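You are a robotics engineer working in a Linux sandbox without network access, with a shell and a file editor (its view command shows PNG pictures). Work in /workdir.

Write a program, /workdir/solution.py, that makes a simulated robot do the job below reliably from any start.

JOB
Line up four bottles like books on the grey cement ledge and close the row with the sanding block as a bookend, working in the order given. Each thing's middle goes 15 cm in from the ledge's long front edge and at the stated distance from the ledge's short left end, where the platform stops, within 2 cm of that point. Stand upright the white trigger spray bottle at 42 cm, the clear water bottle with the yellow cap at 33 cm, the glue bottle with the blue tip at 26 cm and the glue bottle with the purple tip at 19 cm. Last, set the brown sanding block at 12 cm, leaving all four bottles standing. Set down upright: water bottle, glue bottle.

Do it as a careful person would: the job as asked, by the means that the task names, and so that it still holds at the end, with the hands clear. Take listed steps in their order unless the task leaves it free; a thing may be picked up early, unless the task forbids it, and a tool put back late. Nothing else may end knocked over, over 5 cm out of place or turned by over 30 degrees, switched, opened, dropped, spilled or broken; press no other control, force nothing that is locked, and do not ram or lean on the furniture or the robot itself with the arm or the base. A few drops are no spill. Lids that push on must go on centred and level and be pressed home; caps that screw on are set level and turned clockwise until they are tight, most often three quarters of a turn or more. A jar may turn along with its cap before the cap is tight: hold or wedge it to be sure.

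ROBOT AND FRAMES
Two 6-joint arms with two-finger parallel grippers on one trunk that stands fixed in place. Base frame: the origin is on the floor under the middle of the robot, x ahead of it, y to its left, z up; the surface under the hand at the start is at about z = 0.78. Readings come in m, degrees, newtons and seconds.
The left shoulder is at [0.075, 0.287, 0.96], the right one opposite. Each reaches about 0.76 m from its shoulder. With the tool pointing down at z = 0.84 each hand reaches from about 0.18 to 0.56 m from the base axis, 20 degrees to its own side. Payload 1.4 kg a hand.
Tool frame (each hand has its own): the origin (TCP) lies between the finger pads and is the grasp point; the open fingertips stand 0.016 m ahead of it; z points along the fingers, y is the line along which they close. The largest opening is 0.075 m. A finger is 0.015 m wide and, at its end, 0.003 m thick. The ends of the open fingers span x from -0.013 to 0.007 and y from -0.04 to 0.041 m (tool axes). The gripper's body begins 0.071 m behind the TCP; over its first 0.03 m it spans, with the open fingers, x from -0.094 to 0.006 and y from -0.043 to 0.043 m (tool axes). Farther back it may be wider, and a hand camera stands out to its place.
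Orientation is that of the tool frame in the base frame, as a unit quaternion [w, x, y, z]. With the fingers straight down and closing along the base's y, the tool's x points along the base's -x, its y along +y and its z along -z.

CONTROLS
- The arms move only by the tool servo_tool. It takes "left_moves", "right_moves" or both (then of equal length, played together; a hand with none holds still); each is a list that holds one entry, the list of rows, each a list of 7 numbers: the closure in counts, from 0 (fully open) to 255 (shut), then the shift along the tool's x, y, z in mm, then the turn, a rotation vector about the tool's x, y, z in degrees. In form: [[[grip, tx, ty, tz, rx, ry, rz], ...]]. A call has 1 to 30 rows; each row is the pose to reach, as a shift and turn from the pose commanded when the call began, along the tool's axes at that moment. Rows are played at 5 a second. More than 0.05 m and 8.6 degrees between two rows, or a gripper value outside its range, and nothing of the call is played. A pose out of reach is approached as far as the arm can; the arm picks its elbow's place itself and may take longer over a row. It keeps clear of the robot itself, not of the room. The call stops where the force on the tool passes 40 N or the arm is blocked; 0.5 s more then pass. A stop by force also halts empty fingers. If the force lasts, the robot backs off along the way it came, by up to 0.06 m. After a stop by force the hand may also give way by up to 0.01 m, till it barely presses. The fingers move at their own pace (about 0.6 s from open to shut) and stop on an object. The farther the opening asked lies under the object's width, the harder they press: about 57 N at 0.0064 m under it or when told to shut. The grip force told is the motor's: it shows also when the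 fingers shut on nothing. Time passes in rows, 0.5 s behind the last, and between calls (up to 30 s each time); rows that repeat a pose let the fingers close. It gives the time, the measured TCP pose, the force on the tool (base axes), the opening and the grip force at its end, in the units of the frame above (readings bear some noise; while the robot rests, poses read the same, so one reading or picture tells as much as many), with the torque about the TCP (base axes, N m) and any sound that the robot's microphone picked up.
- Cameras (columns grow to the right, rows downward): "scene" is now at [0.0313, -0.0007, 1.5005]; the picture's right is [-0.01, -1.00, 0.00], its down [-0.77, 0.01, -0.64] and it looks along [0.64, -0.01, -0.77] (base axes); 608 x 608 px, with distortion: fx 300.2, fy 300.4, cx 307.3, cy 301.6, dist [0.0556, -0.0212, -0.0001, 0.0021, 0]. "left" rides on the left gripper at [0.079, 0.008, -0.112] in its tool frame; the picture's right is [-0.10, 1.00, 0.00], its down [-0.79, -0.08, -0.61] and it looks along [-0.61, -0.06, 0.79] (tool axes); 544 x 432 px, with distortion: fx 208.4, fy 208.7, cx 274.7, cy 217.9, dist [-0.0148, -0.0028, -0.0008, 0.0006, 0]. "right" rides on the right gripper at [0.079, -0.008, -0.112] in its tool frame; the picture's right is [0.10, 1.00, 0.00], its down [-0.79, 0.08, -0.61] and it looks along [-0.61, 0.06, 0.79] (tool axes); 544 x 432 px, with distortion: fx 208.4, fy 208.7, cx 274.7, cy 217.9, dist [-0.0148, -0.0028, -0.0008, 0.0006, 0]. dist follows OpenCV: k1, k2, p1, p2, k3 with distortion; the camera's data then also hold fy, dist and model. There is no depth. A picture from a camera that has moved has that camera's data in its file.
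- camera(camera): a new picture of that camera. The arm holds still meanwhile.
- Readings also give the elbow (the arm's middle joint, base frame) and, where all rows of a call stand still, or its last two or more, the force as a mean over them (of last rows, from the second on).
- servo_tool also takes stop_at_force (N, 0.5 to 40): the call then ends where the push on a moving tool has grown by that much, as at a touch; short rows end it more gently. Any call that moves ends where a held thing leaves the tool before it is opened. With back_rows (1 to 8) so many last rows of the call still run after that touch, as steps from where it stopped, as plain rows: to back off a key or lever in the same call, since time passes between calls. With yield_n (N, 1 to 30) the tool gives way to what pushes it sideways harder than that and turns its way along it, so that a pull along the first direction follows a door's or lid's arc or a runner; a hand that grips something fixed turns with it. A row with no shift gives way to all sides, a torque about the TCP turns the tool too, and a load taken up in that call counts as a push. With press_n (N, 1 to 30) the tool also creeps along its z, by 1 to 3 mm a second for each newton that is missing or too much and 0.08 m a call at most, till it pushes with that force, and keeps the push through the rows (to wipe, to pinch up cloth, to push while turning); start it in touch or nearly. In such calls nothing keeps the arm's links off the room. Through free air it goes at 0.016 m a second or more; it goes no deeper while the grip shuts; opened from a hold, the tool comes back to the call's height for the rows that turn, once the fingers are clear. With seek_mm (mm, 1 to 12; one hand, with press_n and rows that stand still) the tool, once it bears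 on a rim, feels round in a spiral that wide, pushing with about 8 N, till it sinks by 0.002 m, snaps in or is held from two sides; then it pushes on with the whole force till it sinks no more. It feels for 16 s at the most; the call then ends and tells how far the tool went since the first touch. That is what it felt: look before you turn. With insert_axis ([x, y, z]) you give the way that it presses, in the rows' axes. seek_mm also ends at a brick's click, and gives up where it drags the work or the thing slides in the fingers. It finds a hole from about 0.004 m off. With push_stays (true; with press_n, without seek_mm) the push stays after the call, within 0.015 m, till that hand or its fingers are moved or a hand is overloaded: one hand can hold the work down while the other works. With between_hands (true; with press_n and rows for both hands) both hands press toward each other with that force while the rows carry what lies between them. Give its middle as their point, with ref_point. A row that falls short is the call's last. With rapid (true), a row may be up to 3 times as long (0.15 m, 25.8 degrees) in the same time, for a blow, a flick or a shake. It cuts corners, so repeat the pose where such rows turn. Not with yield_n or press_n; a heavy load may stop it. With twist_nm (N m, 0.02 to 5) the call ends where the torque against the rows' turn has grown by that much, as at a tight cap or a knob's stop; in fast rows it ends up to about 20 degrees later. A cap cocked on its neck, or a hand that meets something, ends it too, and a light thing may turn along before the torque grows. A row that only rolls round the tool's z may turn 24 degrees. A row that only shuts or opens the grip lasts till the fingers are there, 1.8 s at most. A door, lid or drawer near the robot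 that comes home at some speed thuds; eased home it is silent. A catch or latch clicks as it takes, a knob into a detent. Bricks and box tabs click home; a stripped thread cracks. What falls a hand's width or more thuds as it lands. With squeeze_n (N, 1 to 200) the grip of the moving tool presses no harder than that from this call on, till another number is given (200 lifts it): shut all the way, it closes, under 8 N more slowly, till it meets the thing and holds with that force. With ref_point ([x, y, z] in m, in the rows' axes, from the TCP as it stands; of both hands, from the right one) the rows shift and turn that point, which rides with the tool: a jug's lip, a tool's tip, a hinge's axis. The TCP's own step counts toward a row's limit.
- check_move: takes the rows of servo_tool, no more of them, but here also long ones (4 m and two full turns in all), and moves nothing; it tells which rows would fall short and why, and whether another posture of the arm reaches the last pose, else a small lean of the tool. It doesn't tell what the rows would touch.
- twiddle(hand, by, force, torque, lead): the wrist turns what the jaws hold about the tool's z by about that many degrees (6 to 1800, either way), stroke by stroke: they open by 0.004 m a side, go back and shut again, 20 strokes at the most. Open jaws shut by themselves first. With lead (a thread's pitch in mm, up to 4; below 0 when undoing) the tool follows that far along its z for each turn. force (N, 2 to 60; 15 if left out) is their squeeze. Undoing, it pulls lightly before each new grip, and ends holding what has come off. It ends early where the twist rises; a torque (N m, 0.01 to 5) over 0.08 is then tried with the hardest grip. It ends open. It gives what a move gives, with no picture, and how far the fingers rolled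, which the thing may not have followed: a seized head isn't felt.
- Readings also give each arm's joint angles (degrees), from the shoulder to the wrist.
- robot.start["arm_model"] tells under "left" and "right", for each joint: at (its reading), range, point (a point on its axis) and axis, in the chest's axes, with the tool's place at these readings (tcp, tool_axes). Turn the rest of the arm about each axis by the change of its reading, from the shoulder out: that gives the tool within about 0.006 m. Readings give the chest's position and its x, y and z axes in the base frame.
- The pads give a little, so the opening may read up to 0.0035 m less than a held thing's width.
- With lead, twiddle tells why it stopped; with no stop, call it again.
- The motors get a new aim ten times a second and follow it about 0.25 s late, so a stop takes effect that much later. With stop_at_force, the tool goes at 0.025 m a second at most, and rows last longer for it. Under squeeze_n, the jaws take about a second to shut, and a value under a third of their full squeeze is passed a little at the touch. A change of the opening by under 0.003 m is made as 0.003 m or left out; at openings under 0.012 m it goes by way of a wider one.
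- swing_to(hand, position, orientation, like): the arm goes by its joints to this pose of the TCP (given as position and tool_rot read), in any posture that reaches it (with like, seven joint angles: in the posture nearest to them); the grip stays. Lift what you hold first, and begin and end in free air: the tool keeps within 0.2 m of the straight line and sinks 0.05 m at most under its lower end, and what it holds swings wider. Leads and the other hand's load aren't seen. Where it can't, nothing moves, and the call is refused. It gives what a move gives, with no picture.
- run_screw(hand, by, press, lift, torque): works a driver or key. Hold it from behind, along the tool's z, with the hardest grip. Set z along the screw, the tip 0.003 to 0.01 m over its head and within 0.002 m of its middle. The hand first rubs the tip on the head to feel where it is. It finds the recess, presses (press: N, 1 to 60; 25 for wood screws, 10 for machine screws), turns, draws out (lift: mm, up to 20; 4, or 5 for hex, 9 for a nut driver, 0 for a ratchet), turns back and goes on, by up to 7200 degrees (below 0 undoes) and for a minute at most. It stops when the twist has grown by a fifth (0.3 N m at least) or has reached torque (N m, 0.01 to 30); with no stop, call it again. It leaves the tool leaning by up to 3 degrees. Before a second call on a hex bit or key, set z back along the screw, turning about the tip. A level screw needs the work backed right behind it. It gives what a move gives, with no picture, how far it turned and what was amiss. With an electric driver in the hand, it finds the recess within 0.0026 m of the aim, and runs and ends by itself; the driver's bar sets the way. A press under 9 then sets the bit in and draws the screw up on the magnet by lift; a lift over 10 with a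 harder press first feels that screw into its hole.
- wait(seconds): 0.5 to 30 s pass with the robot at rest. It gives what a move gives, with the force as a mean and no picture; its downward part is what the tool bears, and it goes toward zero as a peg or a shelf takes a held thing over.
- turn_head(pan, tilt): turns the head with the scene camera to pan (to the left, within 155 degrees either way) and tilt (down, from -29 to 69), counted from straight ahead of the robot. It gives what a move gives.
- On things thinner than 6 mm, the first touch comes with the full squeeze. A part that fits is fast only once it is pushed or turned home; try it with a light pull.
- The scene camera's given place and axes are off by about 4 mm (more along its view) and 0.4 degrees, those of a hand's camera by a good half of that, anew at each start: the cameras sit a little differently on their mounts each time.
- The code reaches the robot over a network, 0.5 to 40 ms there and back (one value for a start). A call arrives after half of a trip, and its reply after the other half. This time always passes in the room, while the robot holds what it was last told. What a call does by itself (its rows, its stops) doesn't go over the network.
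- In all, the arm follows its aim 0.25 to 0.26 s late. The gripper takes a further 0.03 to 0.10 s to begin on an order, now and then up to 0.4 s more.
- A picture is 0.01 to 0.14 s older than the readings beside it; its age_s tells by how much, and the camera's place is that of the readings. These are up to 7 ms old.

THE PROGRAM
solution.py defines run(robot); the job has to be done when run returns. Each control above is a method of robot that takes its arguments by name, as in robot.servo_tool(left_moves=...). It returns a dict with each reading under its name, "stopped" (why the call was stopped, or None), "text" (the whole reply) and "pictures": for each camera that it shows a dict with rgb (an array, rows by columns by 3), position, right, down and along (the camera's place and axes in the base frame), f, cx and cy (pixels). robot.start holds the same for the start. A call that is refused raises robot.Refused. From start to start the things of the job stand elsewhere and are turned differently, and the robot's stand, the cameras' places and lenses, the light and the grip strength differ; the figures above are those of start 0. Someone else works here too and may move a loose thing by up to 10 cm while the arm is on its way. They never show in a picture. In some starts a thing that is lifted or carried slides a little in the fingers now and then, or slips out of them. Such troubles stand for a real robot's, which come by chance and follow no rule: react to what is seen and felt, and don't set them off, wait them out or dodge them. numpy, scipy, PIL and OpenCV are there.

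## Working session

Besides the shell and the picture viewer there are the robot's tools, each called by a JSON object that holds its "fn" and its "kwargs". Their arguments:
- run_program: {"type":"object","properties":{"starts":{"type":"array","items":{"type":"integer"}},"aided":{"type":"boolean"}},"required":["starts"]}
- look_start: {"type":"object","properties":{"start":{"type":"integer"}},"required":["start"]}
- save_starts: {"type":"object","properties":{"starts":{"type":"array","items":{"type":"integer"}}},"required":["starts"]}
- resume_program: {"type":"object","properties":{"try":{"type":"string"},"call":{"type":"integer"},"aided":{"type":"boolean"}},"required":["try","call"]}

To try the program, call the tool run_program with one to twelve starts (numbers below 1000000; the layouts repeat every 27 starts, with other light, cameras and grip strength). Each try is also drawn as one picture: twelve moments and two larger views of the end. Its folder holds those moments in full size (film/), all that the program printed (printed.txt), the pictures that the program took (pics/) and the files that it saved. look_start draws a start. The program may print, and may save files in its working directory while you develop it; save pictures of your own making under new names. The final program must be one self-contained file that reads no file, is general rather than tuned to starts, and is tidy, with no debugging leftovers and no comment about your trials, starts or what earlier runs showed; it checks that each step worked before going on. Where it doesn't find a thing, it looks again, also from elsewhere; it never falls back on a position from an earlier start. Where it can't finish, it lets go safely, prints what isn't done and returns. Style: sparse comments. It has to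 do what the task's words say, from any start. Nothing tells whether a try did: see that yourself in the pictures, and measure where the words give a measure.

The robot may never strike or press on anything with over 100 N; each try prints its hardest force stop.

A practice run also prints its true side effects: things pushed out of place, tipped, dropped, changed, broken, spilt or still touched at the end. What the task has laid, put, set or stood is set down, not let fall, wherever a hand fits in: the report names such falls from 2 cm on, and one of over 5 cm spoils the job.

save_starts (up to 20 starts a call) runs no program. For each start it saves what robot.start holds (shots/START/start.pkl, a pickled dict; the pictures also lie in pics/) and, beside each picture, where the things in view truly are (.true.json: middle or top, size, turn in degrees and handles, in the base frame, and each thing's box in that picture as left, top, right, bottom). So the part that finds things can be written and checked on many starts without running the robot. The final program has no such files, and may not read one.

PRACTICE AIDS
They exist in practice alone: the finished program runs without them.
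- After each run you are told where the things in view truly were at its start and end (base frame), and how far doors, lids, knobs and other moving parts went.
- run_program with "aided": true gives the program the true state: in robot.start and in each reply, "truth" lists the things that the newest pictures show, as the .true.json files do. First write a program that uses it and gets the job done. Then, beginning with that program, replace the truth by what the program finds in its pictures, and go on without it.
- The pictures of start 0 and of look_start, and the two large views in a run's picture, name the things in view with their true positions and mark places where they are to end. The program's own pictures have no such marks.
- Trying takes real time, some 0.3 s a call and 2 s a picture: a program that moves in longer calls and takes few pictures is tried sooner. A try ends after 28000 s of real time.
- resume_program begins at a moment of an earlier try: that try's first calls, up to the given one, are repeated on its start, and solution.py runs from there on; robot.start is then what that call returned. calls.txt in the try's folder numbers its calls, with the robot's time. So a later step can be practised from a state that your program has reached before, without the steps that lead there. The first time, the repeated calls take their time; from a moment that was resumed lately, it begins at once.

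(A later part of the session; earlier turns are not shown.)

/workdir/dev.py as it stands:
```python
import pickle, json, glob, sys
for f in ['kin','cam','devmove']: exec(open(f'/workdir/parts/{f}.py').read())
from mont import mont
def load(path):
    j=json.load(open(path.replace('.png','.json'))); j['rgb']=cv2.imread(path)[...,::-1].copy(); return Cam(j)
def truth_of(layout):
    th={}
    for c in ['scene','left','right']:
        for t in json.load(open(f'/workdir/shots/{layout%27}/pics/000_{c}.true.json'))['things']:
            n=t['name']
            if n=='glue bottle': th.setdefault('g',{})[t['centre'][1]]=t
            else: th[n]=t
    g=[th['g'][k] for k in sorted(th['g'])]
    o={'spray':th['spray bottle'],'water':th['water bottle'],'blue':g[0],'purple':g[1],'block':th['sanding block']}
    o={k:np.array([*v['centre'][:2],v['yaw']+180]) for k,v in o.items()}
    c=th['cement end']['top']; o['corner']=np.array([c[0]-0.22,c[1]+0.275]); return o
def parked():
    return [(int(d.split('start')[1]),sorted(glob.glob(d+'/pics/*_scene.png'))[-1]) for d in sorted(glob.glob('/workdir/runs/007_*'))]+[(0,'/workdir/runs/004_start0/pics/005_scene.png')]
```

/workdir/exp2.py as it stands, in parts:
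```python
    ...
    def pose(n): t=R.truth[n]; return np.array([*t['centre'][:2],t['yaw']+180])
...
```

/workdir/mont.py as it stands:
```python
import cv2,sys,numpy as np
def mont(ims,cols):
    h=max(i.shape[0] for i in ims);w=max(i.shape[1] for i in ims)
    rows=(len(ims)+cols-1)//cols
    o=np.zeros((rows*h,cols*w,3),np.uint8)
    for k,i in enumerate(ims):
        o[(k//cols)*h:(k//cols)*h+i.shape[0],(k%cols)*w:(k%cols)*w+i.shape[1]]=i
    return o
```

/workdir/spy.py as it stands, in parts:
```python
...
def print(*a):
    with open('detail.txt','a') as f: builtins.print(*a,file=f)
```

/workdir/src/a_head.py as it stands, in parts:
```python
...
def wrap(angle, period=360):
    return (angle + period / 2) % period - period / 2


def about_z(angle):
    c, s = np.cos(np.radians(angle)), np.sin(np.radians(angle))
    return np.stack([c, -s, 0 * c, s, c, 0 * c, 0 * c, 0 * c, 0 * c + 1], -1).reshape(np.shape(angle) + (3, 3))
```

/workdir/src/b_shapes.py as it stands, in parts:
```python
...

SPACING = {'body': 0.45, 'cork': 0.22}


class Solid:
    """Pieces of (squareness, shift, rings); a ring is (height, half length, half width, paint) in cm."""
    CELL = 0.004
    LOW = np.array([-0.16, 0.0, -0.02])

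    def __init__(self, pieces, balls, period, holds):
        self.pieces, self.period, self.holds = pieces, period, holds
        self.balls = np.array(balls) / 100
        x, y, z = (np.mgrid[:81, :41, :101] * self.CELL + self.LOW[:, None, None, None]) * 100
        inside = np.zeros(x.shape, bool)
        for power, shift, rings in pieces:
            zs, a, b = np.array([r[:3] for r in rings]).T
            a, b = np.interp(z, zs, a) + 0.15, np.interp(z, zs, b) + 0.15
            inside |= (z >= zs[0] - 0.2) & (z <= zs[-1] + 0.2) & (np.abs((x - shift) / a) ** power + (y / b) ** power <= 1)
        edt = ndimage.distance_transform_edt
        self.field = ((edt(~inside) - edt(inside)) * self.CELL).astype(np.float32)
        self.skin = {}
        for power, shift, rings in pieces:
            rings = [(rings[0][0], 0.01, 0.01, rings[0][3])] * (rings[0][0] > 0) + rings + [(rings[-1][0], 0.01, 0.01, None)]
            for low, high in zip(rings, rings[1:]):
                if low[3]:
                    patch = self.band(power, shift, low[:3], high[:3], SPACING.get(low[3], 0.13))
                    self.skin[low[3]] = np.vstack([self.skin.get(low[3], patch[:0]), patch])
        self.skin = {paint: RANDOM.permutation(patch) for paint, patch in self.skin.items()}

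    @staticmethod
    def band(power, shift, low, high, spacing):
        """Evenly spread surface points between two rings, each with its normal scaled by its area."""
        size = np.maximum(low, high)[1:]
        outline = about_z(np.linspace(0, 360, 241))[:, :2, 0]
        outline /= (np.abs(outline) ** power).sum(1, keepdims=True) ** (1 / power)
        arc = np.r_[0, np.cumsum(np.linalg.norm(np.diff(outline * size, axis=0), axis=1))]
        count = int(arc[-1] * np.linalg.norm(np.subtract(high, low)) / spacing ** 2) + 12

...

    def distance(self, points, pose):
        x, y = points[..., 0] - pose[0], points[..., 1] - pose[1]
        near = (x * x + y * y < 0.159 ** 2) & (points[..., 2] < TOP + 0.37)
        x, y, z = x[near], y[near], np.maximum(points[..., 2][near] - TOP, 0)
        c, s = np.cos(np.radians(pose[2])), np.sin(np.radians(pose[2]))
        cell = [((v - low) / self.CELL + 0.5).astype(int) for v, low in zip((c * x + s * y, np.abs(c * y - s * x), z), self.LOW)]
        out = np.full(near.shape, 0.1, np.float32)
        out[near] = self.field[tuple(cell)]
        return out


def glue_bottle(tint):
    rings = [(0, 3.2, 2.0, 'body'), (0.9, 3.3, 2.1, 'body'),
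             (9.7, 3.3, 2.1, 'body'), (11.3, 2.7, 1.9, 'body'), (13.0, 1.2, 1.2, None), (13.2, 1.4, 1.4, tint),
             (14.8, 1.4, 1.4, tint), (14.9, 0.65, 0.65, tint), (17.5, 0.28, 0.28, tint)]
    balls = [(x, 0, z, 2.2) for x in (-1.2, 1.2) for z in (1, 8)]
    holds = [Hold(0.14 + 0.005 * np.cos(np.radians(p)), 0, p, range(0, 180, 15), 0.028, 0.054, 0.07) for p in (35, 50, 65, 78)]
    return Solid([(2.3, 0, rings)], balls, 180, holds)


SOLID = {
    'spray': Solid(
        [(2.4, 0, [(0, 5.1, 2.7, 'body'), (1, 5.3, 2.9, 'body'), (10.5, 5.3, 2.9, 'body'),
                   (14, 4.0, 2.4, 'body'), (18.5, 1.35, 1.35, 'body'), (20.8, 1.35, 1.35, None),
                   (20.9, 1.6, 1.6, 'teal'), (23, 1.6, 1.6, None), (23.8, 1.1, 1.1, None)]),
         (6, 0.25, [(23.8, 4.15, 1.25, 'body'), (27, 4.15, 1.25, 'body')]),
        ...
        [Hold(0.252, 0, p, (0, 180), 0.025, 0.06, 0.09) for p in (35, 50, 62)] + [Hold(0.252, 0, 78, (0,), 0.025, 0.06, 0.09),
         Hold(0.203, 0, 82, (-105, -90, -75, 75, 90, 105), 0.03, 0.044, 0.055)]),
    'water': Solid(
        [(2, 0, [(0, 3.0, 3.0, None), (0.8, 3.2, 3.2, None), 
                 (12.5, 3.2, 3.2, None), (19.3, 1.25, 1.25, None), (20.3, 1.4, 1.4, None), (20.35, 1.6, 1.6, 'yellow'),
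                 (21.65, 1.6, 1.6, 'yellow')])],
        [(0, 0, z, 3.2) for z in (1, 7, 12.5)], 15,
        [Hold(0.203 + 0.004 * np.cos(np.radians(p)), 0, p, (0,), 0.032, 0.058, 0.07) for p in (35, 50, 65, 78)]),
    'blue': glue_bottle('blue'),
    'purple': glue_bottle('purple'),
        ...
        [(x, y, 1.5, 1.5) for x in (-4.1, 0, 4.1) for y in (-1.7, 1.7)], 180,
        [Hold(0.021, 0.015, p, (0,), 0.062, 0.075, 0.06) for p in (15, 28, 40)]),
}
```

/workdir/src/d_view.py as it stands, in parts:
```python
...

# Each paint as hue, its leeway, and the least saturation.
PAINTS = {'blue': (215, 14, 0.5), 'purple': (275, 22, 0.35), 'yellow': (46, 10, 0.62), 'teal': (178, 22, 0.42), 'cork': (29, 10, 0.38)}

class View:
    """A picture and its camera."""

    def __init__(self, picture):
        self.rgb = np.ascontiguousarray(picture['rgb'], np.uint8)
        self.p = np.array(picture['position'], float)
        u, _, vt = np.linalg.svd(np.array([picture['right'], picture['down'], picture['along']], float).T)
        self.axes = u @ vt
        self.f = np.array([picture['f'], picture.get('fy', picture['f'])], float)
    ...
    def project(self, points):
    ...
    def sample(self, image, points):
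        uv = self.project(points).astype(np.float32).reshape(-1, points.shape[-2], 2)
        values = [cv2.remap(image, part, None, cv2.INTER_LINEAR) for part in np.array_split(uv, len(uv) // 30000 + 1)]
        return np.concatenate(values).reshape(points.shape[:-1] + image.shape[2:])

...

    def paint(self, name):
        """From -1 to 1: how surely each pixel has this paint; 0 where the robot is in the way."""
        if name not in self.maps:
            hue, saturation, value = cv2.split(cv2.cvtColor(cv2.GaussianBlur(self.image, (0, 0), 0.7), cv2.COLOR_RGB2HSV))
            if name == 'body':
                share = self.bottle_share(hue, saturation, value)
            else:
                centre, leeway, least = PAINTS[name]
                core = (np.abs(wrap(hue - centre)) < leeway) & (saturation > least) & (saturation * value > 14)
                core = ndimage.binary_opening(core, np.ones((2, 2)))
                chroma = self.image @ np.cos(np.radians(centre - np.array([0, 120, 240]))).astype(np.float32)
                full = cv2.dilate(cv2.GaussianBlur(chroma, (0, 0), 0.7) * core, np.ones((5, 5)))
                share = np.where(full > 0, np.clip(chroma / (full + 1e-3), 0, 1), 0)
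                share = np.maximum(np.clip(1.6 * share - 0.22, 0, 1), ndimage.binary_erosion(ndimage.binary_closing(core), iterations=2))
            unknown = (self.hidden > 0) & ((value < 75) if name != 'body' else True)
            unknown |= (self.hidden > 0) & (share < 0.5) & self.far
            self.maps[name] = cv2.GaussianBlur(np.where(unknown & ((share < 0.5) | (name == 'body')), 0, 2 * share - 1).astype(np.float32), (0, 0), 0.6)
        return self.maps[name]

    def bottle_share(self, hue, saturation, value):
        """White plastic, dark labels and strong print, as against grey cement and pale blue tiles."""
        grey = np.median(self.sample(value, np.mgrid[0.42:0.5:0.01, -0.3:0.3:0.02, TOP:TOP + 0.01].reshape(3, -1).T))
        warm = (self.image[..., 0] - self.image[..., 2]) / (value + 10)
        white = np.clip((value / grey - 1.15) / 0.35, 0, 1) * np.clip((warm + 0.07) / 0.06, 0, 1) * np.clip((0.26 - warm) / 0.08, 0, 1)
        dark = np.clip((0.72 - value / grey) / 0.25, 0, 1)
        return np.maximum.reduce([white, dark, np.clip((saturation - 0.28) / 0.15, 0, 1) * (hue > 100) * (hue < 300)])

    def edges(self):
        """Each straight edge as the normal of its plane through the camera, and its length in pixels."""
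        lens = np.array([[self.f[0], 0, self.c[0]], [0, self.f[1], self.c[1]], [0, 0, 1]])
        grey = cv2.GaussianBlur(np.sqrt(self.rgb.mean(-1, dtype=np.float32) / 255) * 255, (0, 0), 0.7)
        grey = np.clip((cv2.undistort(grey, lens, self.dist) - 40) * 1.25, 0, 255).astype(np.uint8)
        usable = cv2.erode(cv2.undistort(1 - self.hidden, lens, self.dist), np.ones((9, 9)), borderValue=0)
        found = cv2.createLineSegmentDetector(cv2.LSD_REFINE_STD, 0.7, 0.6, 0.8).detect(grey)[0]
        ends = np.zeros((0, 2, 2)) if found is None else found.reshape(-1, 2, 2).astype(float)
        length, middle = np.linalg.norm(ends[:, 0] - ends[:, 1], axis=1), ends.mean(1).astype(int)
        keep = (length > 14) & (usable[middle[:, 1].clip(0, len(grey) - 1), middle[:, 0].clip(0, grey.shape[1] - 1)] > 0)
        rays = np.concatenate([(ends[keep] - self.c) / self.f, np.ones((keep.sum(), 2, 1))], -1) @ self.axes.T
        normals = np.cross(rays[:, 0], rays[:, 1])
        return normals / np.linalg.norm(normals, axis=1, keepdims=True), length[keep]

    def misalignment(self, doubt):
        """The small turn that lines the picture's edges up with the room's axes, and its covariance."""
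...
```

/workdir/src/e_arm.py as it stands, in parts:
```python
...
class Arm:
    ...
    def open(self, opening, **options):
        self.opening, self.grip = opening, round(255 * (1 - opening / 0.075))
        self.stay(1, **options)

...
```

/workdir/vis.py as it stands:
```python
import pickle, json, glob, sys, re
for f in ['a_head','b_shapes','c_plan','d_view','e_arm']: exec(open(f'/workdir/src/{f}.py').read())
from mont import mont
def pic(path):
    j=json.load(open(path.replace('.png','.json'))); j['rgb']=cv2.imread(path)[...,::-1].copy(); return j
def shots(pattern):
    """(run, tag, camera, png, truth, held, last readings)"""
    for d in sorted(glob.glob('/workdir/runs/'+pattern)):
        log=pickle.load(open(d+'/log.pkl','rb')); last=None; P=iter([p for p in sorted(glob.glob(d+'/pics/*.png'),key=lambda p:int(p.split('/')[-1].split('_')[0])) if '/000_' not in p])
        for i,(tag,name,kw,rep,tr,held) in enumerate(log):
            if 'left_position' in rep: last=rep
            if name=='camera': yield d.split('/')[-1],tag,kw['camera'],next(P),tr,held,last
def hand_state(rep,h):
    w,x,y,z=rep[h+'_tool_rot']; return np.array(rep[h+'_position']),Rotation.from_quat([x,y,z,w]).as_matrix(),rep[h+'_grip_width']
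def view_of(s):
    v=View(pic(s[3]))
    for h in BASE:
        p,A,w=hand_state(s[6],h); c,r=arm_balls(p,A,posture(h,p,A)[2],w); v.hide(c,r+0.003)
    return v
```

View /workdir/v/a.png

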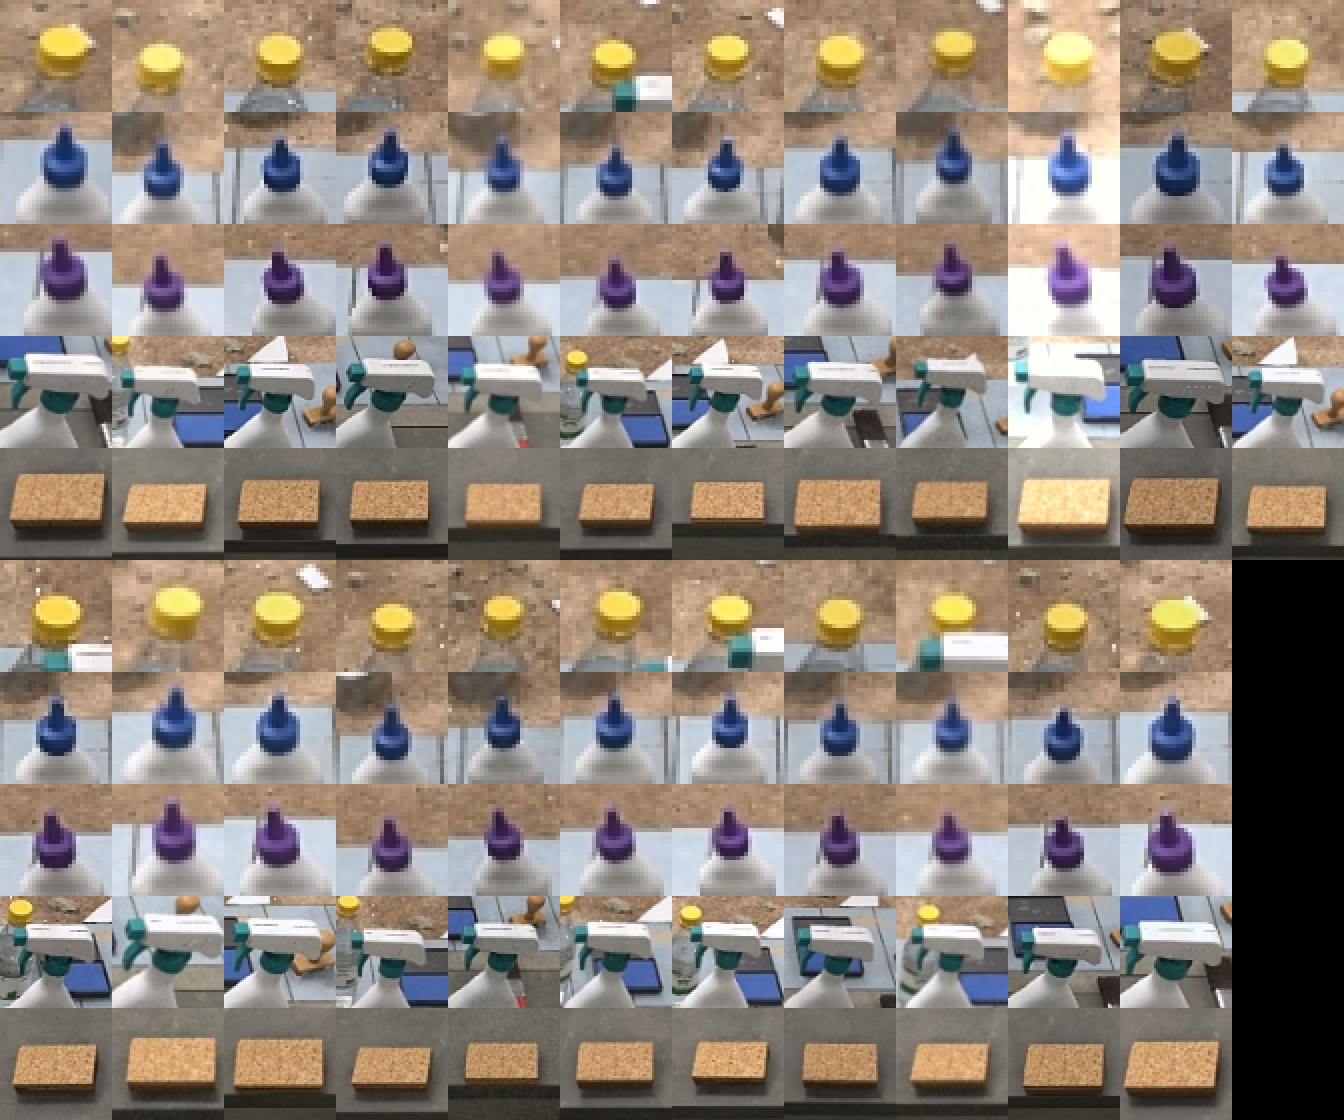

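```bash
cd /workdir; python - <<'E'
s=open('src/d_view.py').read()
a=s.index("# Each paint as hue"); b=s.index("class View")
s=s[:a]+'''# Each paint as its hue, the leeway, a hue along which it stands out, and how far it does so.
PAINTS = {'blue': (221, 15, 221, 0.4), 'purple': (272, 22, 272, 0.27), 'yellow': (52, 20, 115, 0.12),
          'teal': (180, 22, 180, 0.36), 'cork': (30, 13, 25, 0.3)}


'''+s[b:]
a=s.index("    def paint(self"); b=s.index("    def edges(self")
s=s[:a]+'''    def paint(self, name):
        """From -1 to 1: how surely each pixel has this paint; 0 where the robot may cover it."""
        if name not in self.maps:
            hue, saturation, value = cv2.split(cv2.cvtColor(cv2.GaussianBlur(self.image, (0, 0), 0.6), cv2.COLOR_RGB2HSV))
            centre, leeway, axis, least = PAINTS[name]
            strength = saturation * value / (value + 5) * np.cos(np.radians(hue - axis)) / least - 1
            sure = np.clip(np.minimum(3 * strength, (leeway - np.abs(wrap(hue - centre))) / 4), -1, 1)
            covered = (self.hidden > 0) & (self.far | (ndimage.minimum_filter(value, 3) < 75))
            self.maps[name] = cv2.GaussianBlur(np.maximum(sure, covered - 1).astype(np.float32), (0, 0), 0.6)
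        return self.maps[name]

    def likeness(self, name, poses, count=None):
        """For poses (x, y, yaw, rise) of a thing: the pixels that match its paint less those that don't, and all of them."""
        solid = SOLID[name]
        skin, turn = solid.skin[:count], about_z(-poses[:, 2])
        foot = np.c_[poses[:, :2], TOP + poses[:, 3]][:, None]
        if count is None:
            eye = (self.p - foot[0, 0]) @ turn[0].T
            skin = skin[solid.in_sight(skin, eye)]
        points = skin[:, :3] @ turn + foot
        ray = self.p - points
        area = np.maximum((skin[:, 3:] @ turn * ray).sum(-1), 0) / np.maximum(-ray @ self.axes[:, 2], 0.05) ** 3
        area *= self.f.prod() * (len(solid.skin) / count if count else 1)
        return (area * self.sample(self.paint(solid.paint), points)).sum(-1), area.sum(-1)

    def refine(self, name, pose, spread, doubt=np.inf):
        """The best matching pose near this one, and from -1 to 1 how well it matches."""
        free = np.diag(spread)[np.array(spread) > 0]
        steps = np.vstack([0 * free[0], (np.indices((3,) * len(free)).reshape(len(free), -1).T - 1) @ free])
        best, scale = np.array(pose, float), 1.0
        for _ in range(30):
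            poses = best + steps * scale
            match, size = self.likeness(name, poses)
            k = (match - 0.01 * size[0] * (((poses - pose) / doubt) ** 2).sum(-1)).argmax()
            best, scale = poses[k], scale if k else scale / 2
            if scale < 0.1:
                break
        return best, match[k] / max(size[k], 20)

    def search(self, name, low, high):
        """The pose within a rectangle of the ledge where the thing's paint stands out best, and how well it matches."""
        solid = SOLID[name]
        step, ring = solid.reach / 3, np.hypot(*np.mgrid[-6:7, -6:7]).round() == 6
        grid = np.stack(np.meshgrid(*[np.arange(a - 6 * step, b + 6 * step, step) for a, b in zip(low, high)], indexing='ij'), -1)
        places, options = grid.reshape(-1, 2), []
        for yaw in solid.looks:
            match, size = self.likeness(name, np.c_[places, np.tile([yaw, 0], (len(places), 1))], 60)
            match = (match / np.maximum(size, 20)).reshape(grid.shape[:2])
            peak = (2 * match - ndimage.maximum_filter(match, footprint=ring))[6:-6, 6:-6]
            options.append((peak.max(), *grid[6:-6, 6:-6].reshape(-1, 2)[peak.argmax()], yaw, 0))
        found = [self.refine(name, o[1:], [0.004, 0.004, 6 * (len(options) > 1), 0]) for o in sorted(options)[-3:]]
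        return max(found, key=lambda f: f[1])

    def corner(self):
        """Where the ledge's front edge meets its left end; the slab's front is darker than all around it."""
        def rise(points, marks):
            seen = np.where(self.sample(self.hidden, points) > 0, np.nan, self.sample(self.image, points).mean(-1))
            slope = ndimage.gaussian_filter1d(seen, 2, axis=0, order=1) / (ndimage.gaussian_filter1d(seen, 5, axis=0) + 10)
            slope = np.median(np.nan_to_num(slope), axis=1)
            return marks[slope.argmax()], slope.max()

        x, y = np.arange(0.21, 0.6, 0.001), np.arange(0.1, 0.65, 0.001)
        front, sure = rise(np.stack(np.broadcast_arrays(x[:, None], np.arange(-0.3, 0.25, 0.005), TOP), -1), x)
        left, surer = rise(np.stack(np.broadcast_arrays(front, y[:, None], TOP - np.arange(0.01, 0.028, 0.002)), -1), y)
        return np.array([front, left]), sure, surer

'''+s[b:]
open('src/d_view.py','w').write(s)

s=open('src/b_shapes.py').read()
s=s.replace("SPACING = {'body': 0.45, 'cork': 0.22}\n\n","")
s=s.replace('''a ring is (height, half length, half width, paint) in cm."""''','''a ring is (height, half length, half width, painted above) in cm."""''')
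s=s.replace('''    def __init__(self, pieces, balls, period, holds):
        self.pieces, self.period, self.holds = pieces, period, holds
''','''    def __init__(self, pieces, balls, period, holds, paint, reach, looks=(0,)):
        self.pieces, self.period, self.holds, self.paint, self.reach, self.looks = pieces, period, holds, paint, reach, looks
''')
a=s.index("        self.skin = {}"); b=s.index("    @staticmethod")
s=s[:a]+'''        patches = []
        for power, shift, rings in pieces:
            rings = [(rings[0][0], 0.01, 0.01, rings[0][3] and rings[0][0] > 0)] + rings + [(rings[-1][0], 0.01, 0.01, False)]
            patches += [self.band(power, shift, a[:3], b[:3], 0.07 + 3 * reach) for a, b in zip(rings, rings[1:]) if a[3]]
        self.skin = RANDOM.permutation(np.vstack(patches))

'''+s[b:]
s=s.replace('''    def distance(self, points, pose):''','''    def in_sight(self, skin, eye):
        ray = eye - skin[:, :3]
        ray /= np.linalg.norm(ray, axis=1, keepdims=True)
        facing = (skin[:, 3:] * ray).sum(1) / np.linalg.norm(skin[:, 3:], axis=1)
        way = skin[:, :3] + [0, 0, TOP] + np.arange(0.012, 0.1, 0.006)[:, None, None] * ray
        return (facing > -0.2) & (self.distance(way, (0, 0, 0)).min(0) > -0.005)

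    def distance(self, points, pose):''')
s=s.replace("'body'","False").replace(", None)",", False)").replace("'teal'","True").replace("'yellow'","True").replace("'cork'","True").replace(", tint)",", True)")
s=s.replace("balls, 180, holds)","balls, 180, holds, tint, 0.015)")
s=s.replace("0.03, 0.044, 0.055)])","0.03, 0.044, 0.055)], 'teal', 0.02, range(0, 360, 20))")
s=s.replace("for p in (35, 50, 65, 78)]),\n    'blue'","for p in (35, 50, 65, 78)], 'yellow', 0.015),\n    'blue'")
s=s.replace("for p in (15, 28, 40)]),","for p in (15, 28, 40)], 'cork', 0.04, range(0, 180, 15)),")
open('src/b_shapes.py','w').write(s)
E
cat > t15.py <<'E'
from vis import *
import time
from dev import parked, truth_of
for f in ['a_head','b_shapes','c_plan','d_view','e_arm']: exec(open(f'/workdir/src/{f}.py').read())
L=[(int(s[0].split('start')[1]),s[3]) for d in sorted(glob.glob('runs/009*')+glob.glob('runs/010*')) for s in list(shots(d[5:]))[1:2]]+parked()
E={n:[] for n in [*ROW,'c']}; t0=time.time()
for st,f in L:
    v=View(pic(f)); t,C=v.misalignment(0.5); v.turn(Rotation.from_rotvec(t).as_matrix(),v.p)
    T=truth_of(st); c,s1,s2=v.corner(); E['c'].append((c-T['corner'])*1000)
    out=f"{st:3d} c{E['c'][-1].round()} {s1:.2f} {s2:.2f}"
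    for n in ROW:
        p,q=v.search(n,c+[0,-0.85],c+[0.5,0]); e=np.r_[(p[:2]-T[n][:2])*1000,wrap(p[2]-T[n][2],SOLID[n].period)*(len(SOLID[n].looks)>1)]; E[n].append(e)
        out+=f" | {e[0]:4.0f}{e[1]:4.0f}{e[2]:4.0f} {q:.2f}"
    print(out)
print((time.time()-t0)/len(L),[len(s.skin) for s in SOLID.values()])
for n in E: e=np.array(E[n]); d=e[:,:2]-E['c']; print(n,np.median(e,0).round(1),e.std(0).round(1),'rel',np.median(d,0).round(1),d.std(0).round(1))
E
python t15.py 2>&1| head -40
```

```text
 27 c[6. 1.] 0.12 0.14 |   10  -6   4 0.42 |    6  -3   0 0.82 |    8  -4  -0 0.41 |    8  -3  -0 0.49 |    5  -3   0 0.92
 32 c[-2.  6.] 0.12 0.13 |   -3  -0  75 0.03 |   -8   6   0 0.76 | -106-182  -0 0.84 |   -6   4  -0 0.29 |   -3   4   0 0.87
 28 c[4. 3.] 0.15 0.13 |    6  -0   5 0.34 |   -1   3   0 0.81 |  -84-193  -0 0.95 |    2   1  -0 0.44 |    2   1   0 0.91
 30 c[ 5. 11.] 0.16 0.15 |   10  -1   4 0.52 |    9   3  -0 0.84 |  -88-177  -0 0.90 |    8   5  -0 0.43 |    4   5   0 0.92
 33 c[0. 7.] 0.10 0.11 |    5  -1   3 0.12 |    1   3   0 0.83 | -101-194  -0 0.80 |    1   4  -0 0.19 |   -2   2   0 0.92
 35 c[2. 0.] 0.13 0.12 |   -1  -1  70 -0.05 |   -5   3   0 0.79 |  -95-211  -0 0.89 |   -3  -0  -0 0.30 |    0  -1  -1 0.88
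 40 c[3. 5.] 0.12 0.13 |    6   1   5 0.34 |    1   3   0 0.83 | -100-174  -0 0.81 |    3   2  -0 0.31 |    2   2   0 0.91
 42 c[0. 5.] 0.13 0.14 |    4   0   6 0.43 |   -3   3  -0 0.80 |  -86-179  -0 0.95 |    0   2  -0 0.45 |   -1   1   0 0.92
 47 c[5. 6.] 0.10 0.12 |    9  -7  66 -0.01 |    9  -1   0 0.84 |    9   1  -0 0.04 |   11   2  -0 0.24 |    5   1   0 0.92
 50 c[2. 2.] 0.10 0.11 |    8  -4  82 0.01 |   -1  -1  -0 0.77 |  -92-224  -0 0.89 |    3  -1  -0 0.35 |    0  -1  -1 0.29
108 c[0. 9.] 0.14 0.16 |    4  -1   3 0.46 |    2   2   0 0.84 |    4   2  -0 0.50 |    3   3  -0 0.55 |   -1   3   0 0.92
109 c[-4.  7.] 0.14 0.11 |   -0  -0   4 0.22 |   -6   3   0 0.83 |  -88-190  -0 0.93 |   -3   3  -0 0.35 |   -5   2  -1 0.92
110 c[-2.  7.] 0.15 0.16 |    1  -5  71 0.12 |   -3   2  -0 0.87 |  -94-219  -0 0.86 |   -1   2  -0 0.46 |   -3   2   0 0.90
111 c[4. 1.] 0.13 0.15 |    9  -8   4 0.44 |    6  -4  -0 0.86 |  -88-180  -0 0.88 |    7  -3  -0 0.37 |    4  -3   0 0.93
112 c[2. 7.] 0.13 0.14 |    6   1   4 0.41 |    2   3  -0 0.88 |  -82-202  -0 0.94 |    4   4  -0 0.47 |    1   2  -1 0.94
113 c[-6.  3.] 0.11 0.12 |   -5  -3  77 0.07 |  -11   2   0 0.82 | -111-188  -0 0.86 |   -8   1  -0 0.30 |   -6   0   0 0.89
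114 c[3. 6.] 0.11 0.14 |    7   0   4 0.29 |    1   4   0 0.78 | -101-193  -0 0.84 |    4   3  -0 0.30 |    2   3   0 0.91
115 c[1. 8.] 0.14 0.13 |    6  -4  72 0.06 |    4   1   0 0.82 |  -91-219  -0 0.87 |    3   3  -0 0.29 |    1   2   0 0.91
116 c[7. 2.] 0.14 0.15 |    8  -4  74 0.03 |    3  -0   0 0.82 |  -89-212  -0 0.87 |    6  -1  -0 0.33 |    6  -1   0 0.88
117 c[1. 4.] 0.12 0.13 |    2   3   6 0.31 |   -4   4   0 0.80 | -103-177  -0 0.24 |   -2   2  -0 0.31 |   -0   2   0 0.88
118 c[0. 6.] 0.12 0.11 |    5  -6  72 -0.04 |    5   1   0 0.73 |  -92-215  -0 0.87 |    1   2  -0 0.22 |   -0   3   0 0.92
119 c[-2.  3.] 0.14 0.13 |   -0   2   6 0.38 |   -9   3  -0 0.80 |   -6   1  -0 0.29 |   -5   1  -0 0.42 |   -4  -0   0 0.91
  0 c[-2.  8.] 0.16 0.16 |    2   2   4 0.37 |   -5   5   0 0.87 |   -2   4  -0 0.35 |   -2   4  -0 0.48 |   -3   4   0 0.92
2.6153924568839697 [3609, 2721, 2759, 2759, 8562]
spray [ 5.5 -0.7  5.5] [ 4.1  3.  33.7] rel [ 3.7 -6.3] [2.1 3.6]
water [1.  2.5 0. ] [5.4 2.4 0. ] rel [-2.  -3.5] [3.5 2.8]
blue [ -89.5 -188.     0. ] [40.5 82.5  0. ] rel [ -92.5 -191. ] [40.2 82.3]
purple [2. 2. 0.] [4.7 2.1 0. ] rel [ 0.5 -3.5] [2.5 1.3]
block [0.2 2.2 0. ] [3.3 2.1 0.3] rel [-0.8 -3.7] [0.6 1.3]
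c [1. 6.] [3.2 2.8] rel [0. 0.] [0. 0.]
```

```bash
cd /workdir; cat >> vis.py <<'E'
def tpose(t): return np.array([*t['centre'][:2],t['yaw']+180,t['foot_top_z'][0]-TOP])
def outline(v,name,pose,im,k,off=(0,0)):
    S=SOLID[name]
    for power,shift,rings in S.pieces:
        m=np.zeros(im.shape[:2],np.uint8); a=np.radians(np.arange(0,360,5)); o=np.c_[np.cos(a),np.sin(a)]; o/=(np.abs(o)**power).sum(1,keepdims=True)**(1/power)
        R=[((v.project(np.c_[shift+o[:,0]*r[1],o[:,1]*r[2],0*a+r[0]]/100@about_z(-pose[2])+[pose[0],pose[1],TOP+pose[3]])-off+.5)*k-.5).clip(-3000,3000) for r in rings]
        for p,q in zip(R,R[1:]): cv2.fillConvexPoly(m,cv2.convexHull(np.vstack([p,q]).round().astype(np.int32)),1)
        im[(m>0)&(cv2.erode(m,np.ones((3,3)))==0)]=(0,0,255)
def targets(pattern):
    """hand pictures with the name of the thing that the move is about"""
    S=list(shots(pattern))
    for i,s in enumerate(S):
        if s[2]!='scene':
            n=s[5] or next((t[5] for t in S[i:i+4] if t[5] and t[0]==s[0]),None)
            if n: yield s,n
E
cat > t16.py <<'E'
from vis import *
ims=[]; seen={}
for s,n in targets('010_*'):
    if s[1]!='pre': continue
    p,A,w=hand_state(s[6],s[2]); pitch=round(np.degrees(np.arctan2(-A[2,0],-A[2,2]))/14)
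    if (n,pitch) in seen or n not in sys.argv[1:]: continue
    seen[n,pitch]=1
    v=view_of(s); t,C=v.misalignment(3); v.turn(Rotation.from_rotvec(t).as_matrix(),p)
    T=tpose(s[4][n]); q,m=v.refine(n,T,[.004,.004,0,.004])
    k=3; u=v.project(np.array([q[0],q[1],TOP+{'spray':.2,'water':.18,'block':.02}.get(n,.11)])).astype(int); off=(u-[55,75]).clip(0,[544-110,432-150])
    im=cv2.resize(v.rgb[off[1]:off[1]+150,off[0]:off[0]+110,::-1],None,fx=k,fy=k,interpolation=cv2.INTER_CUBIC); outline(v,n,q,im,k,off)
    im=im[::-1,::-1].copy(); cv2.putText(im,f"{s[0][9:]} p{pitch*14} {((q-T)[[0,1,3]]*1000).round()} {m:.2f}",(2,14),0,0.45,(0,255,0)); ims.append(im)
cv2.imwrite('v/a.png',mont(ims,4))
E
python t16.py blue purple water
```

```text
(no output)
```

View /workdir/v/a.png

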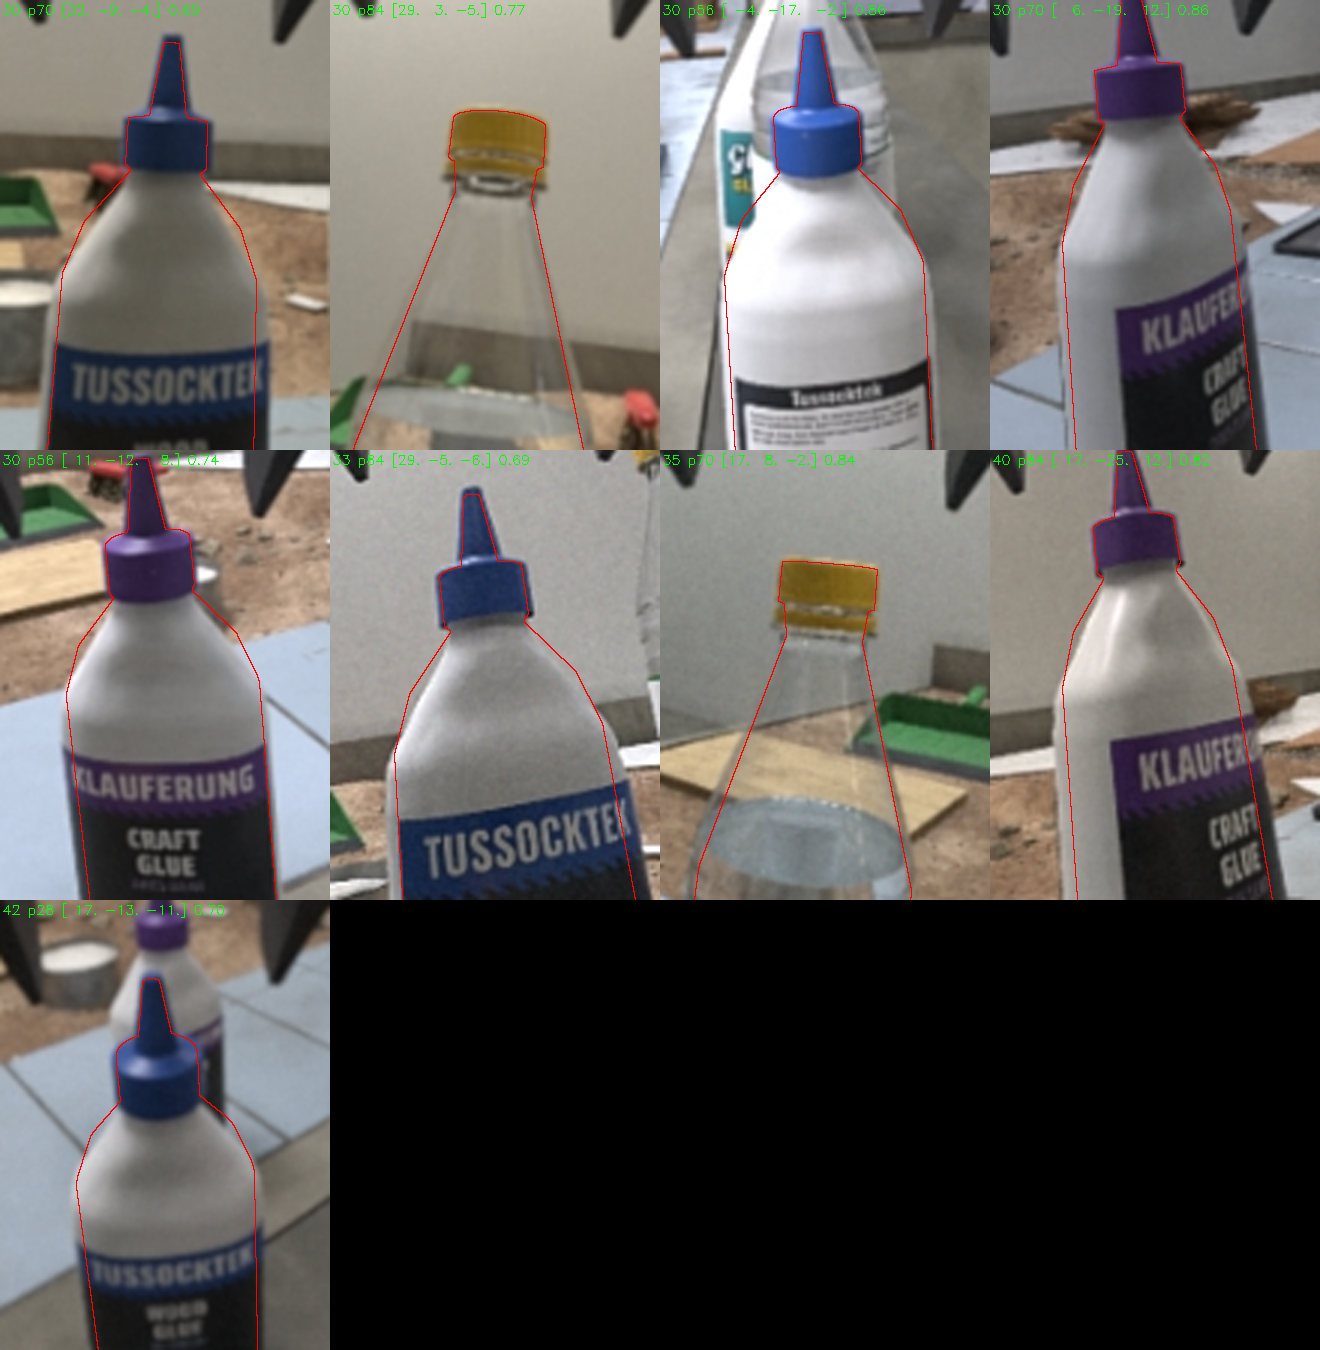

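```bash
cd /workdir; python - <<'E'
s=open('src/d_view.py').read()
a=s.index("    def paint(self"); b=s.index("    def likeness(self")
s=s[:a]+'''    def paint(self, name):
        """From -1 to 1: how much of each pixel has this paint; 0 where the robot may cover it."""
        if name not in self.maps:
            hue, saturation, value = cv2.split(cv2.cvtColor(blur(self.image, 0.6), cv2.COLOR_RGB2HSV))
            centre, leeway, axis, least = PAINTS[name]
            core = (saturation * value * np.cos(np.radians(hue - axis)) > least * (value + 5)) & (np.abs(wrap(hue - centre)) < leeway)
            core = ndimage.binary_opening(core, np.ones((2, 2)))
            near = ndimage.binary_dilation(core, iterations=2)
            inner, outer = (blur(self.image * m[..., None], 1.3) / (blur(m, 1.3)[..., None] + 1e-9) for m in (core, ~near))
            share = ((self.image - outer) * (inner - outer)).sum(-1) / (((inner - outer) ** 2).sum(-1) + 1)
            share = np.where(ndimage.binary_erosion(core), 1, np.clip(share, 0, 1) * near)
            covered = (self.hidden > 0) & (self.far | (ndimage.minimum_filter(value, 3) < 75))
            self.maps[name] = blur(np.maximum(2 * share - 1, covered - 1), 0.5)
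        return self.maps[name]

'''+s[b:]
s=s.replace('''class View:''','''def blur(image, sigma):
    return cv2.GaussianBlur(image.astype(np.float32), (0, 0), sigma)


class View:''')
s=s.replace("cv2.GaussianBlur(np.sqrt(self.rgb.mean(-1, dtype=np.float32) / 255) * 255, (0, 0), 0.7)","blur(np.sqrt(self.rgb.mean(-1) * 255), 0.7)")
s=s.replace("'blue': (221, 15, 221, 0.4), 'purple': (272, 22, 272, 0.27)","'blue': (221, 15, 221, 0.36), 'purple': (272, 22, 272, 0.24)").replace("(180, 22, 180, 0.36)","(180, 22, 180, 0.33)").replace("(30, 13, 25, 0.3)","(31, 14, 30, 0.28)")
open('src/d_view.py','w').write(s)
s=open('src/b_shapes.py').read()
s=s.replace("""(12.5, 3.2, 3.2, False), (19.3, 1.25, 1.25, False), (20.3, 1.4, 1.4, False), (20.35, 1.6, 1.6, True),""","""(12.5, 3.2, 3.2, False), (19.3, 1.25, 1.25, False), (19.6, 1.55, 1.55, True),""").replace("(21.65, 1.6, 1.6, True)","(21.65, 1.55, 1.55, True)")
s=s.replace("(11.3, 2.7, 1.9, False)","(11.3, 2.4, 1.75, False)")
open('src/b_shapes.py','w').write(s)
E
python t15.py 2>&1| tail -30; python t16.py blue purple water
```

```text
 27 c[6. 1.] 0.12 0.14 |    8  -6   3 0.73 |    9  -5   0 0.81 |    7  -3  -0 0.73 |    7  -3  -0 0.73 |    4  -4   0 0.96
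 32 c[-2.  6.] 0.12 0.13 |   -1   3   6 0.47 |   -7   6   0 0.78 |   -6   5  -0 0.63 |   -6   4  -0 0.62 |   -4   2   0 0.92
 28 c[4. 3.] 0.15 0.13 |    4  -1   4 0.64 |    0   2   0 0.81 |    1   2  -0 0.71 |    1   1  -0 0.70 |    2   1   1 0.93
 30 c[ 5. 11.] 0.16 0.15 |    8  -1   2 0.77 |   10   2  -0 0.76 |    8   4  -0 0.73 |    8   5  -0 0.72 |    3   6   1 0.94
 33 c[0. 7.] 0.10 0.11 |    4  -1   3 0.57 |    3   3   0 0.77 |    2   4  -0 0.56 |    1   3  -0 0.60 |   -1   3   0 0.95
 35 c[2. 0.] 0.13 0.12 |    1   1   6 0.51 |   -5   3   0 0.75 |  -96-225  -0 0.96 |   -4  -0  -0 0.65 |   -2  -2   0 0.94
 40 c[3. 5.] 0.12 0.13 |    5   1   4 0.69 |    2   3   0 0.79 | -100-181  -0 0.96 |    3   3  -0 0.66 |    3   3   0 0.92
 42 c[0. 5.] 0.13 0.14 |    2  -0   4 0.73 |   -2   2  -0 0.80 |   -1   2  -0 0.72 |   -1   2  -0 0.70 |   -1   2   0 0.93
 47 c[5. 6.] 0.10 0.12 |   13  -5   3 0.53 |   10  -1   0 0.82 |   10   1  -0 0.62 |   10   2  -0 0.65 |    5   2   1 0.95
 50 c[2. 2.] 0.10 0.11 |    5  -3   4 0.46 |    4  -2  -0 0.84 |  -90-238  -0 0.99 |    3  -1  -0 0.66 |   -0  -1   0 0.95
108 c[0. 9.] 0.14 0.16 |    3  -2   2 0.75 |    5   0   0 0.82 |    3   2  -0 0.78 |    3   3  -0 0.77 |   -2   2   0 0.96
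109 c[-4.  7.] 0.14 0.11 |   -1  -1   5 0.63 |   -5   3   0 0.83 |   -4   3  -0 0.68 |   -4   3  -0 0.67 |   -5   3   1 0.94
110 c[-2.  7.] 0.15 0.16 |    1  -2   4 0.61 |   -2   1  -0 0.85 |   -2   2  -0 0.73 |   -2   2  -0 0.75 |   -4   1   0 0.94
111 c[4. 1.] 0.13 0.15 |    7  -7   2 0.75 |    8  -4  -0 0.82 |    7  -4  -0 0.68 |    6  -3  -0 0.67 |    2  -3   0 0.97
112 c[2. 7.] 0.13 0.14 |    4   0   3 0.69 |    3   2  -0 0.82 |    3   3  -0 0.72 |    3   4  -0 0.74 |    1   2   0 0.95
113 c[-6.  3.] 0.11 0.12 |   -4  -1   5 0.56 |   -9   2   0 0.80 |   -8   1  -0 0.65 |   -8   1  -0 0.64 |   -8  -1   0 0.93
114 c[3. 6.] 0.11 0.14 |    7  -0   4 0.65 |    3   3   0 0.73 |    3   3  -0 0.64 |    3   3  -0 0.67 |    3   3   0 0.92
115 c[1. 8.] 0.14 0.13 |    6  -2   4 0.56 |    4   1   0 0.80 |  -98-224  -0 1.00 |    4   3  -0 0.64 |   -0   2   0 0.95
116 c[7. 2.] 0.14 0.15 |    8  -2   6 0.57 |    4  -0   0 0.72 |  -88-208  -0 0.96 |    5  -1  -0 0.66 |    5  -2   0 0.92
117 c[1. 4.] 0.12 0.13 |    2   2   5 0.65 |   -4   3   0 0.82 |   -2   2  -0 0.67 |   -2   2  -0 0.66 |   -2   2   0 0.92
118 c[0. 6.] 0.12 0.11 |    6  -2  77 0.28 |    7   1   0 0.62 |    2   2  -0 0.58 |    1   3  -0 0.60 |   -3   2  -1 0.96
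119 c[-2.  3.] 0.14 0.13 |   -2   1   4 0.67 |   -8   2  -0 0.80 |   -6   2  -0 0.68 |   -6   1  -0 0.69 |   -4  -1   1 0.93
  0 c[-2.  8.] 0.16 0.16 |    0   2   2 0.72 |   -2   3   0 0.84 |   -3   4  -0 0.72 |   -3   4  -0 0.74 |   -4   3   0 0.96
2.836914010669874 [3609, 3136, 2759, 2759, 8562]
spray [ 4.5 -1.2  4. ] [ 3.9  2.4 14.9] rel [ 2.5 -6.3] [1.9 3.2]
water [2.5 2.  0. ] [5.6 2.4 0. ] rel [-0.5 -4.5] [3.8 2.9]
blue [-2.   1.5  0. ] [39.6 90.   0. ] rel [-1.  -4.5] [40.3 89.1]
purple [1. 2. 0.] [4.7 2.1 0. ] rel [ 0.  -3.5] [2.6 1.3]
block [-0.8  2.   0. ] [3.5 2.3 0.4] rel [-1.7 -4.2] [0.9 1.3]
c [1. 6.] [3.2 2.8] rel [0. 0.] [0. 0.]
```

View /workdir/v/a.png

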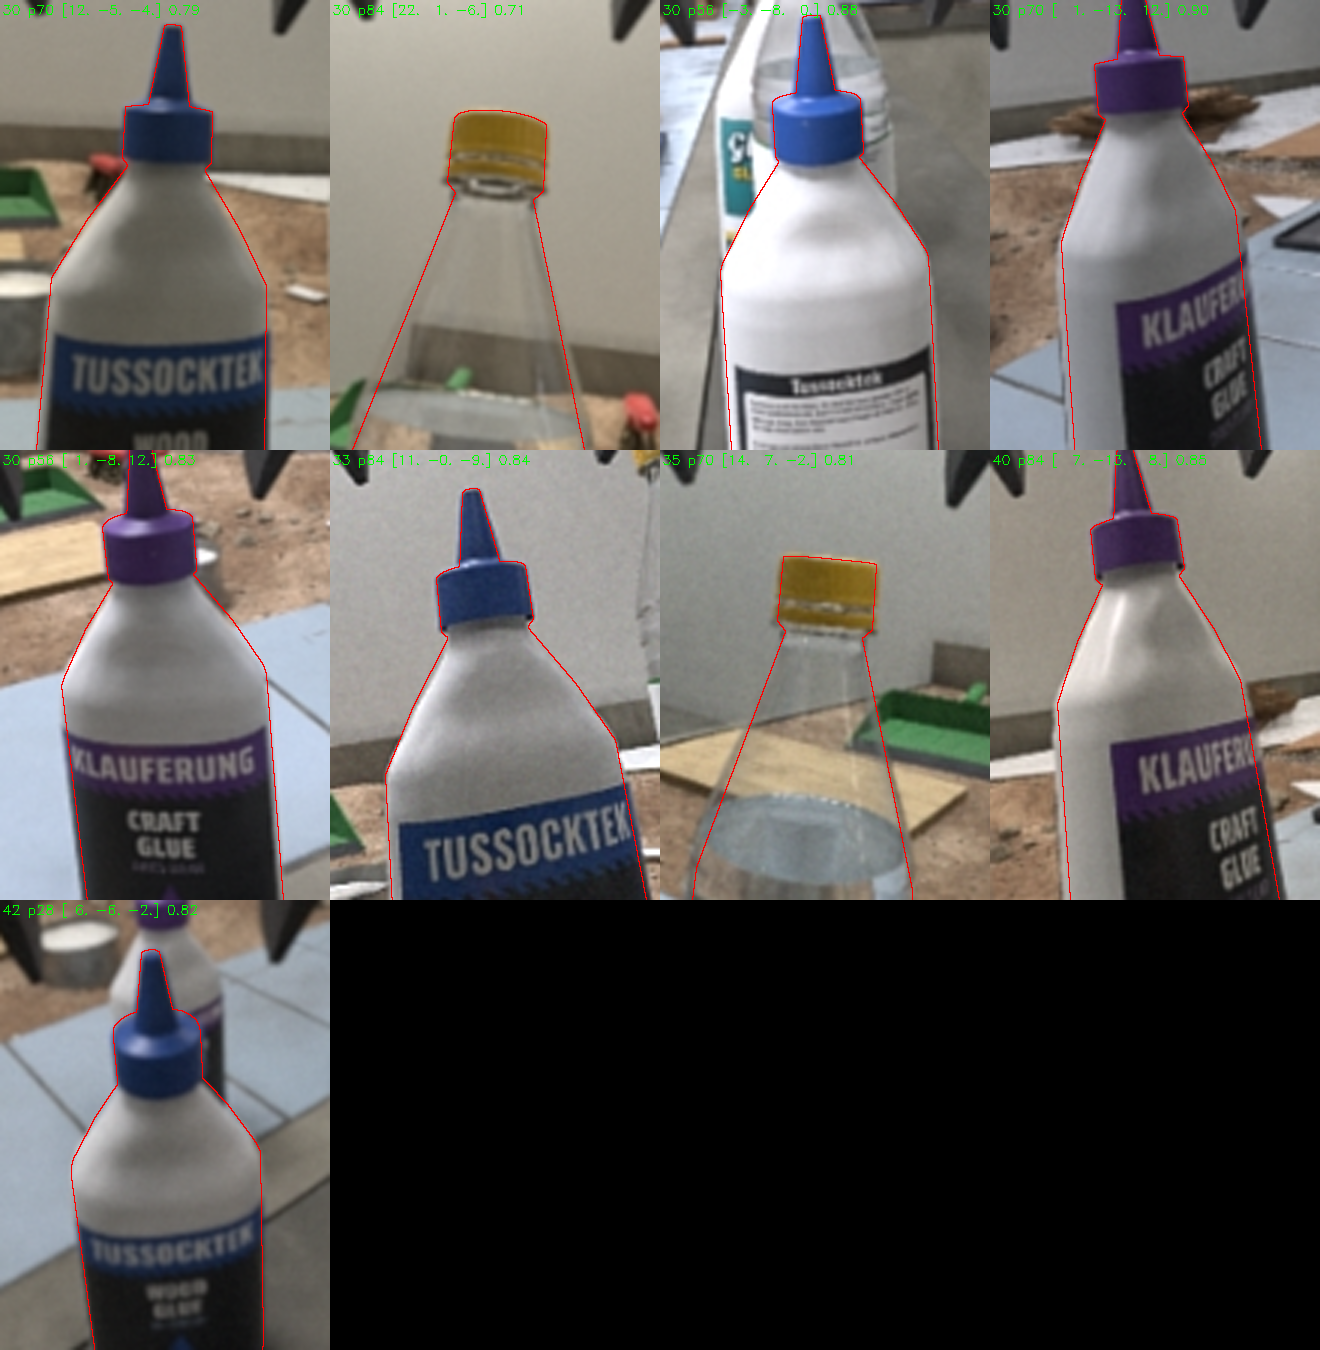

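```bash
cd /workdir; cat > t17.py <<'E'
from vis import *
ims=[]; seen={}
for s,n in targets('0[01][09]_*'):
    if s[1]!='pre' or n!='spray': continue
    p,A,w=hand_state(s[6],s[2]); T=tpose(s[4][n]); key=round(np.degrees(np.arctan2(-A[2,0],-A[2,2]))/14),round(wrap(np.degrees(np.arctan2(-A[0,1],A[1,1]))-T[2])/30)
    if key in seen: continue
    seen[key]=1
    v=view_of(s); t,C=v.misalignment(3); v.turn(Rotation.from_rotvec(t).as_matrix(),p)
    q,m=v.refine(n,T,[.004,.004,0,.004],np.array([.005,.005,1,.01]))
    k=2; u=v.project(np.array([q[0],q[1],TOP+.2])).astype(int); off=(u-[82,110]).clip(0,[544-165,432-220])
    im=cv2.resize(v.rgb[off[1]:off[1]+220,off[0]:off[0]+165,::-1],None,fx=k,fy=k,interpolation=cv2.INTER_CUBIC); outline(v,n,q,im,k,off)
    im=im[::-1,::-1].copy(); cv2.putText(im,f"{s[0][9:]} p{key[0]*14} h{key[1]*30} {((q-T)[[0,1,3]]*1000).round()} {m:.2f}",(2,14),0,0.45,(0,255,0)); ims.append(im)
cv2.imwrite('v/a.png',mont(ims[:12],4))
E
python t17.py
```

```text
(no output)
```

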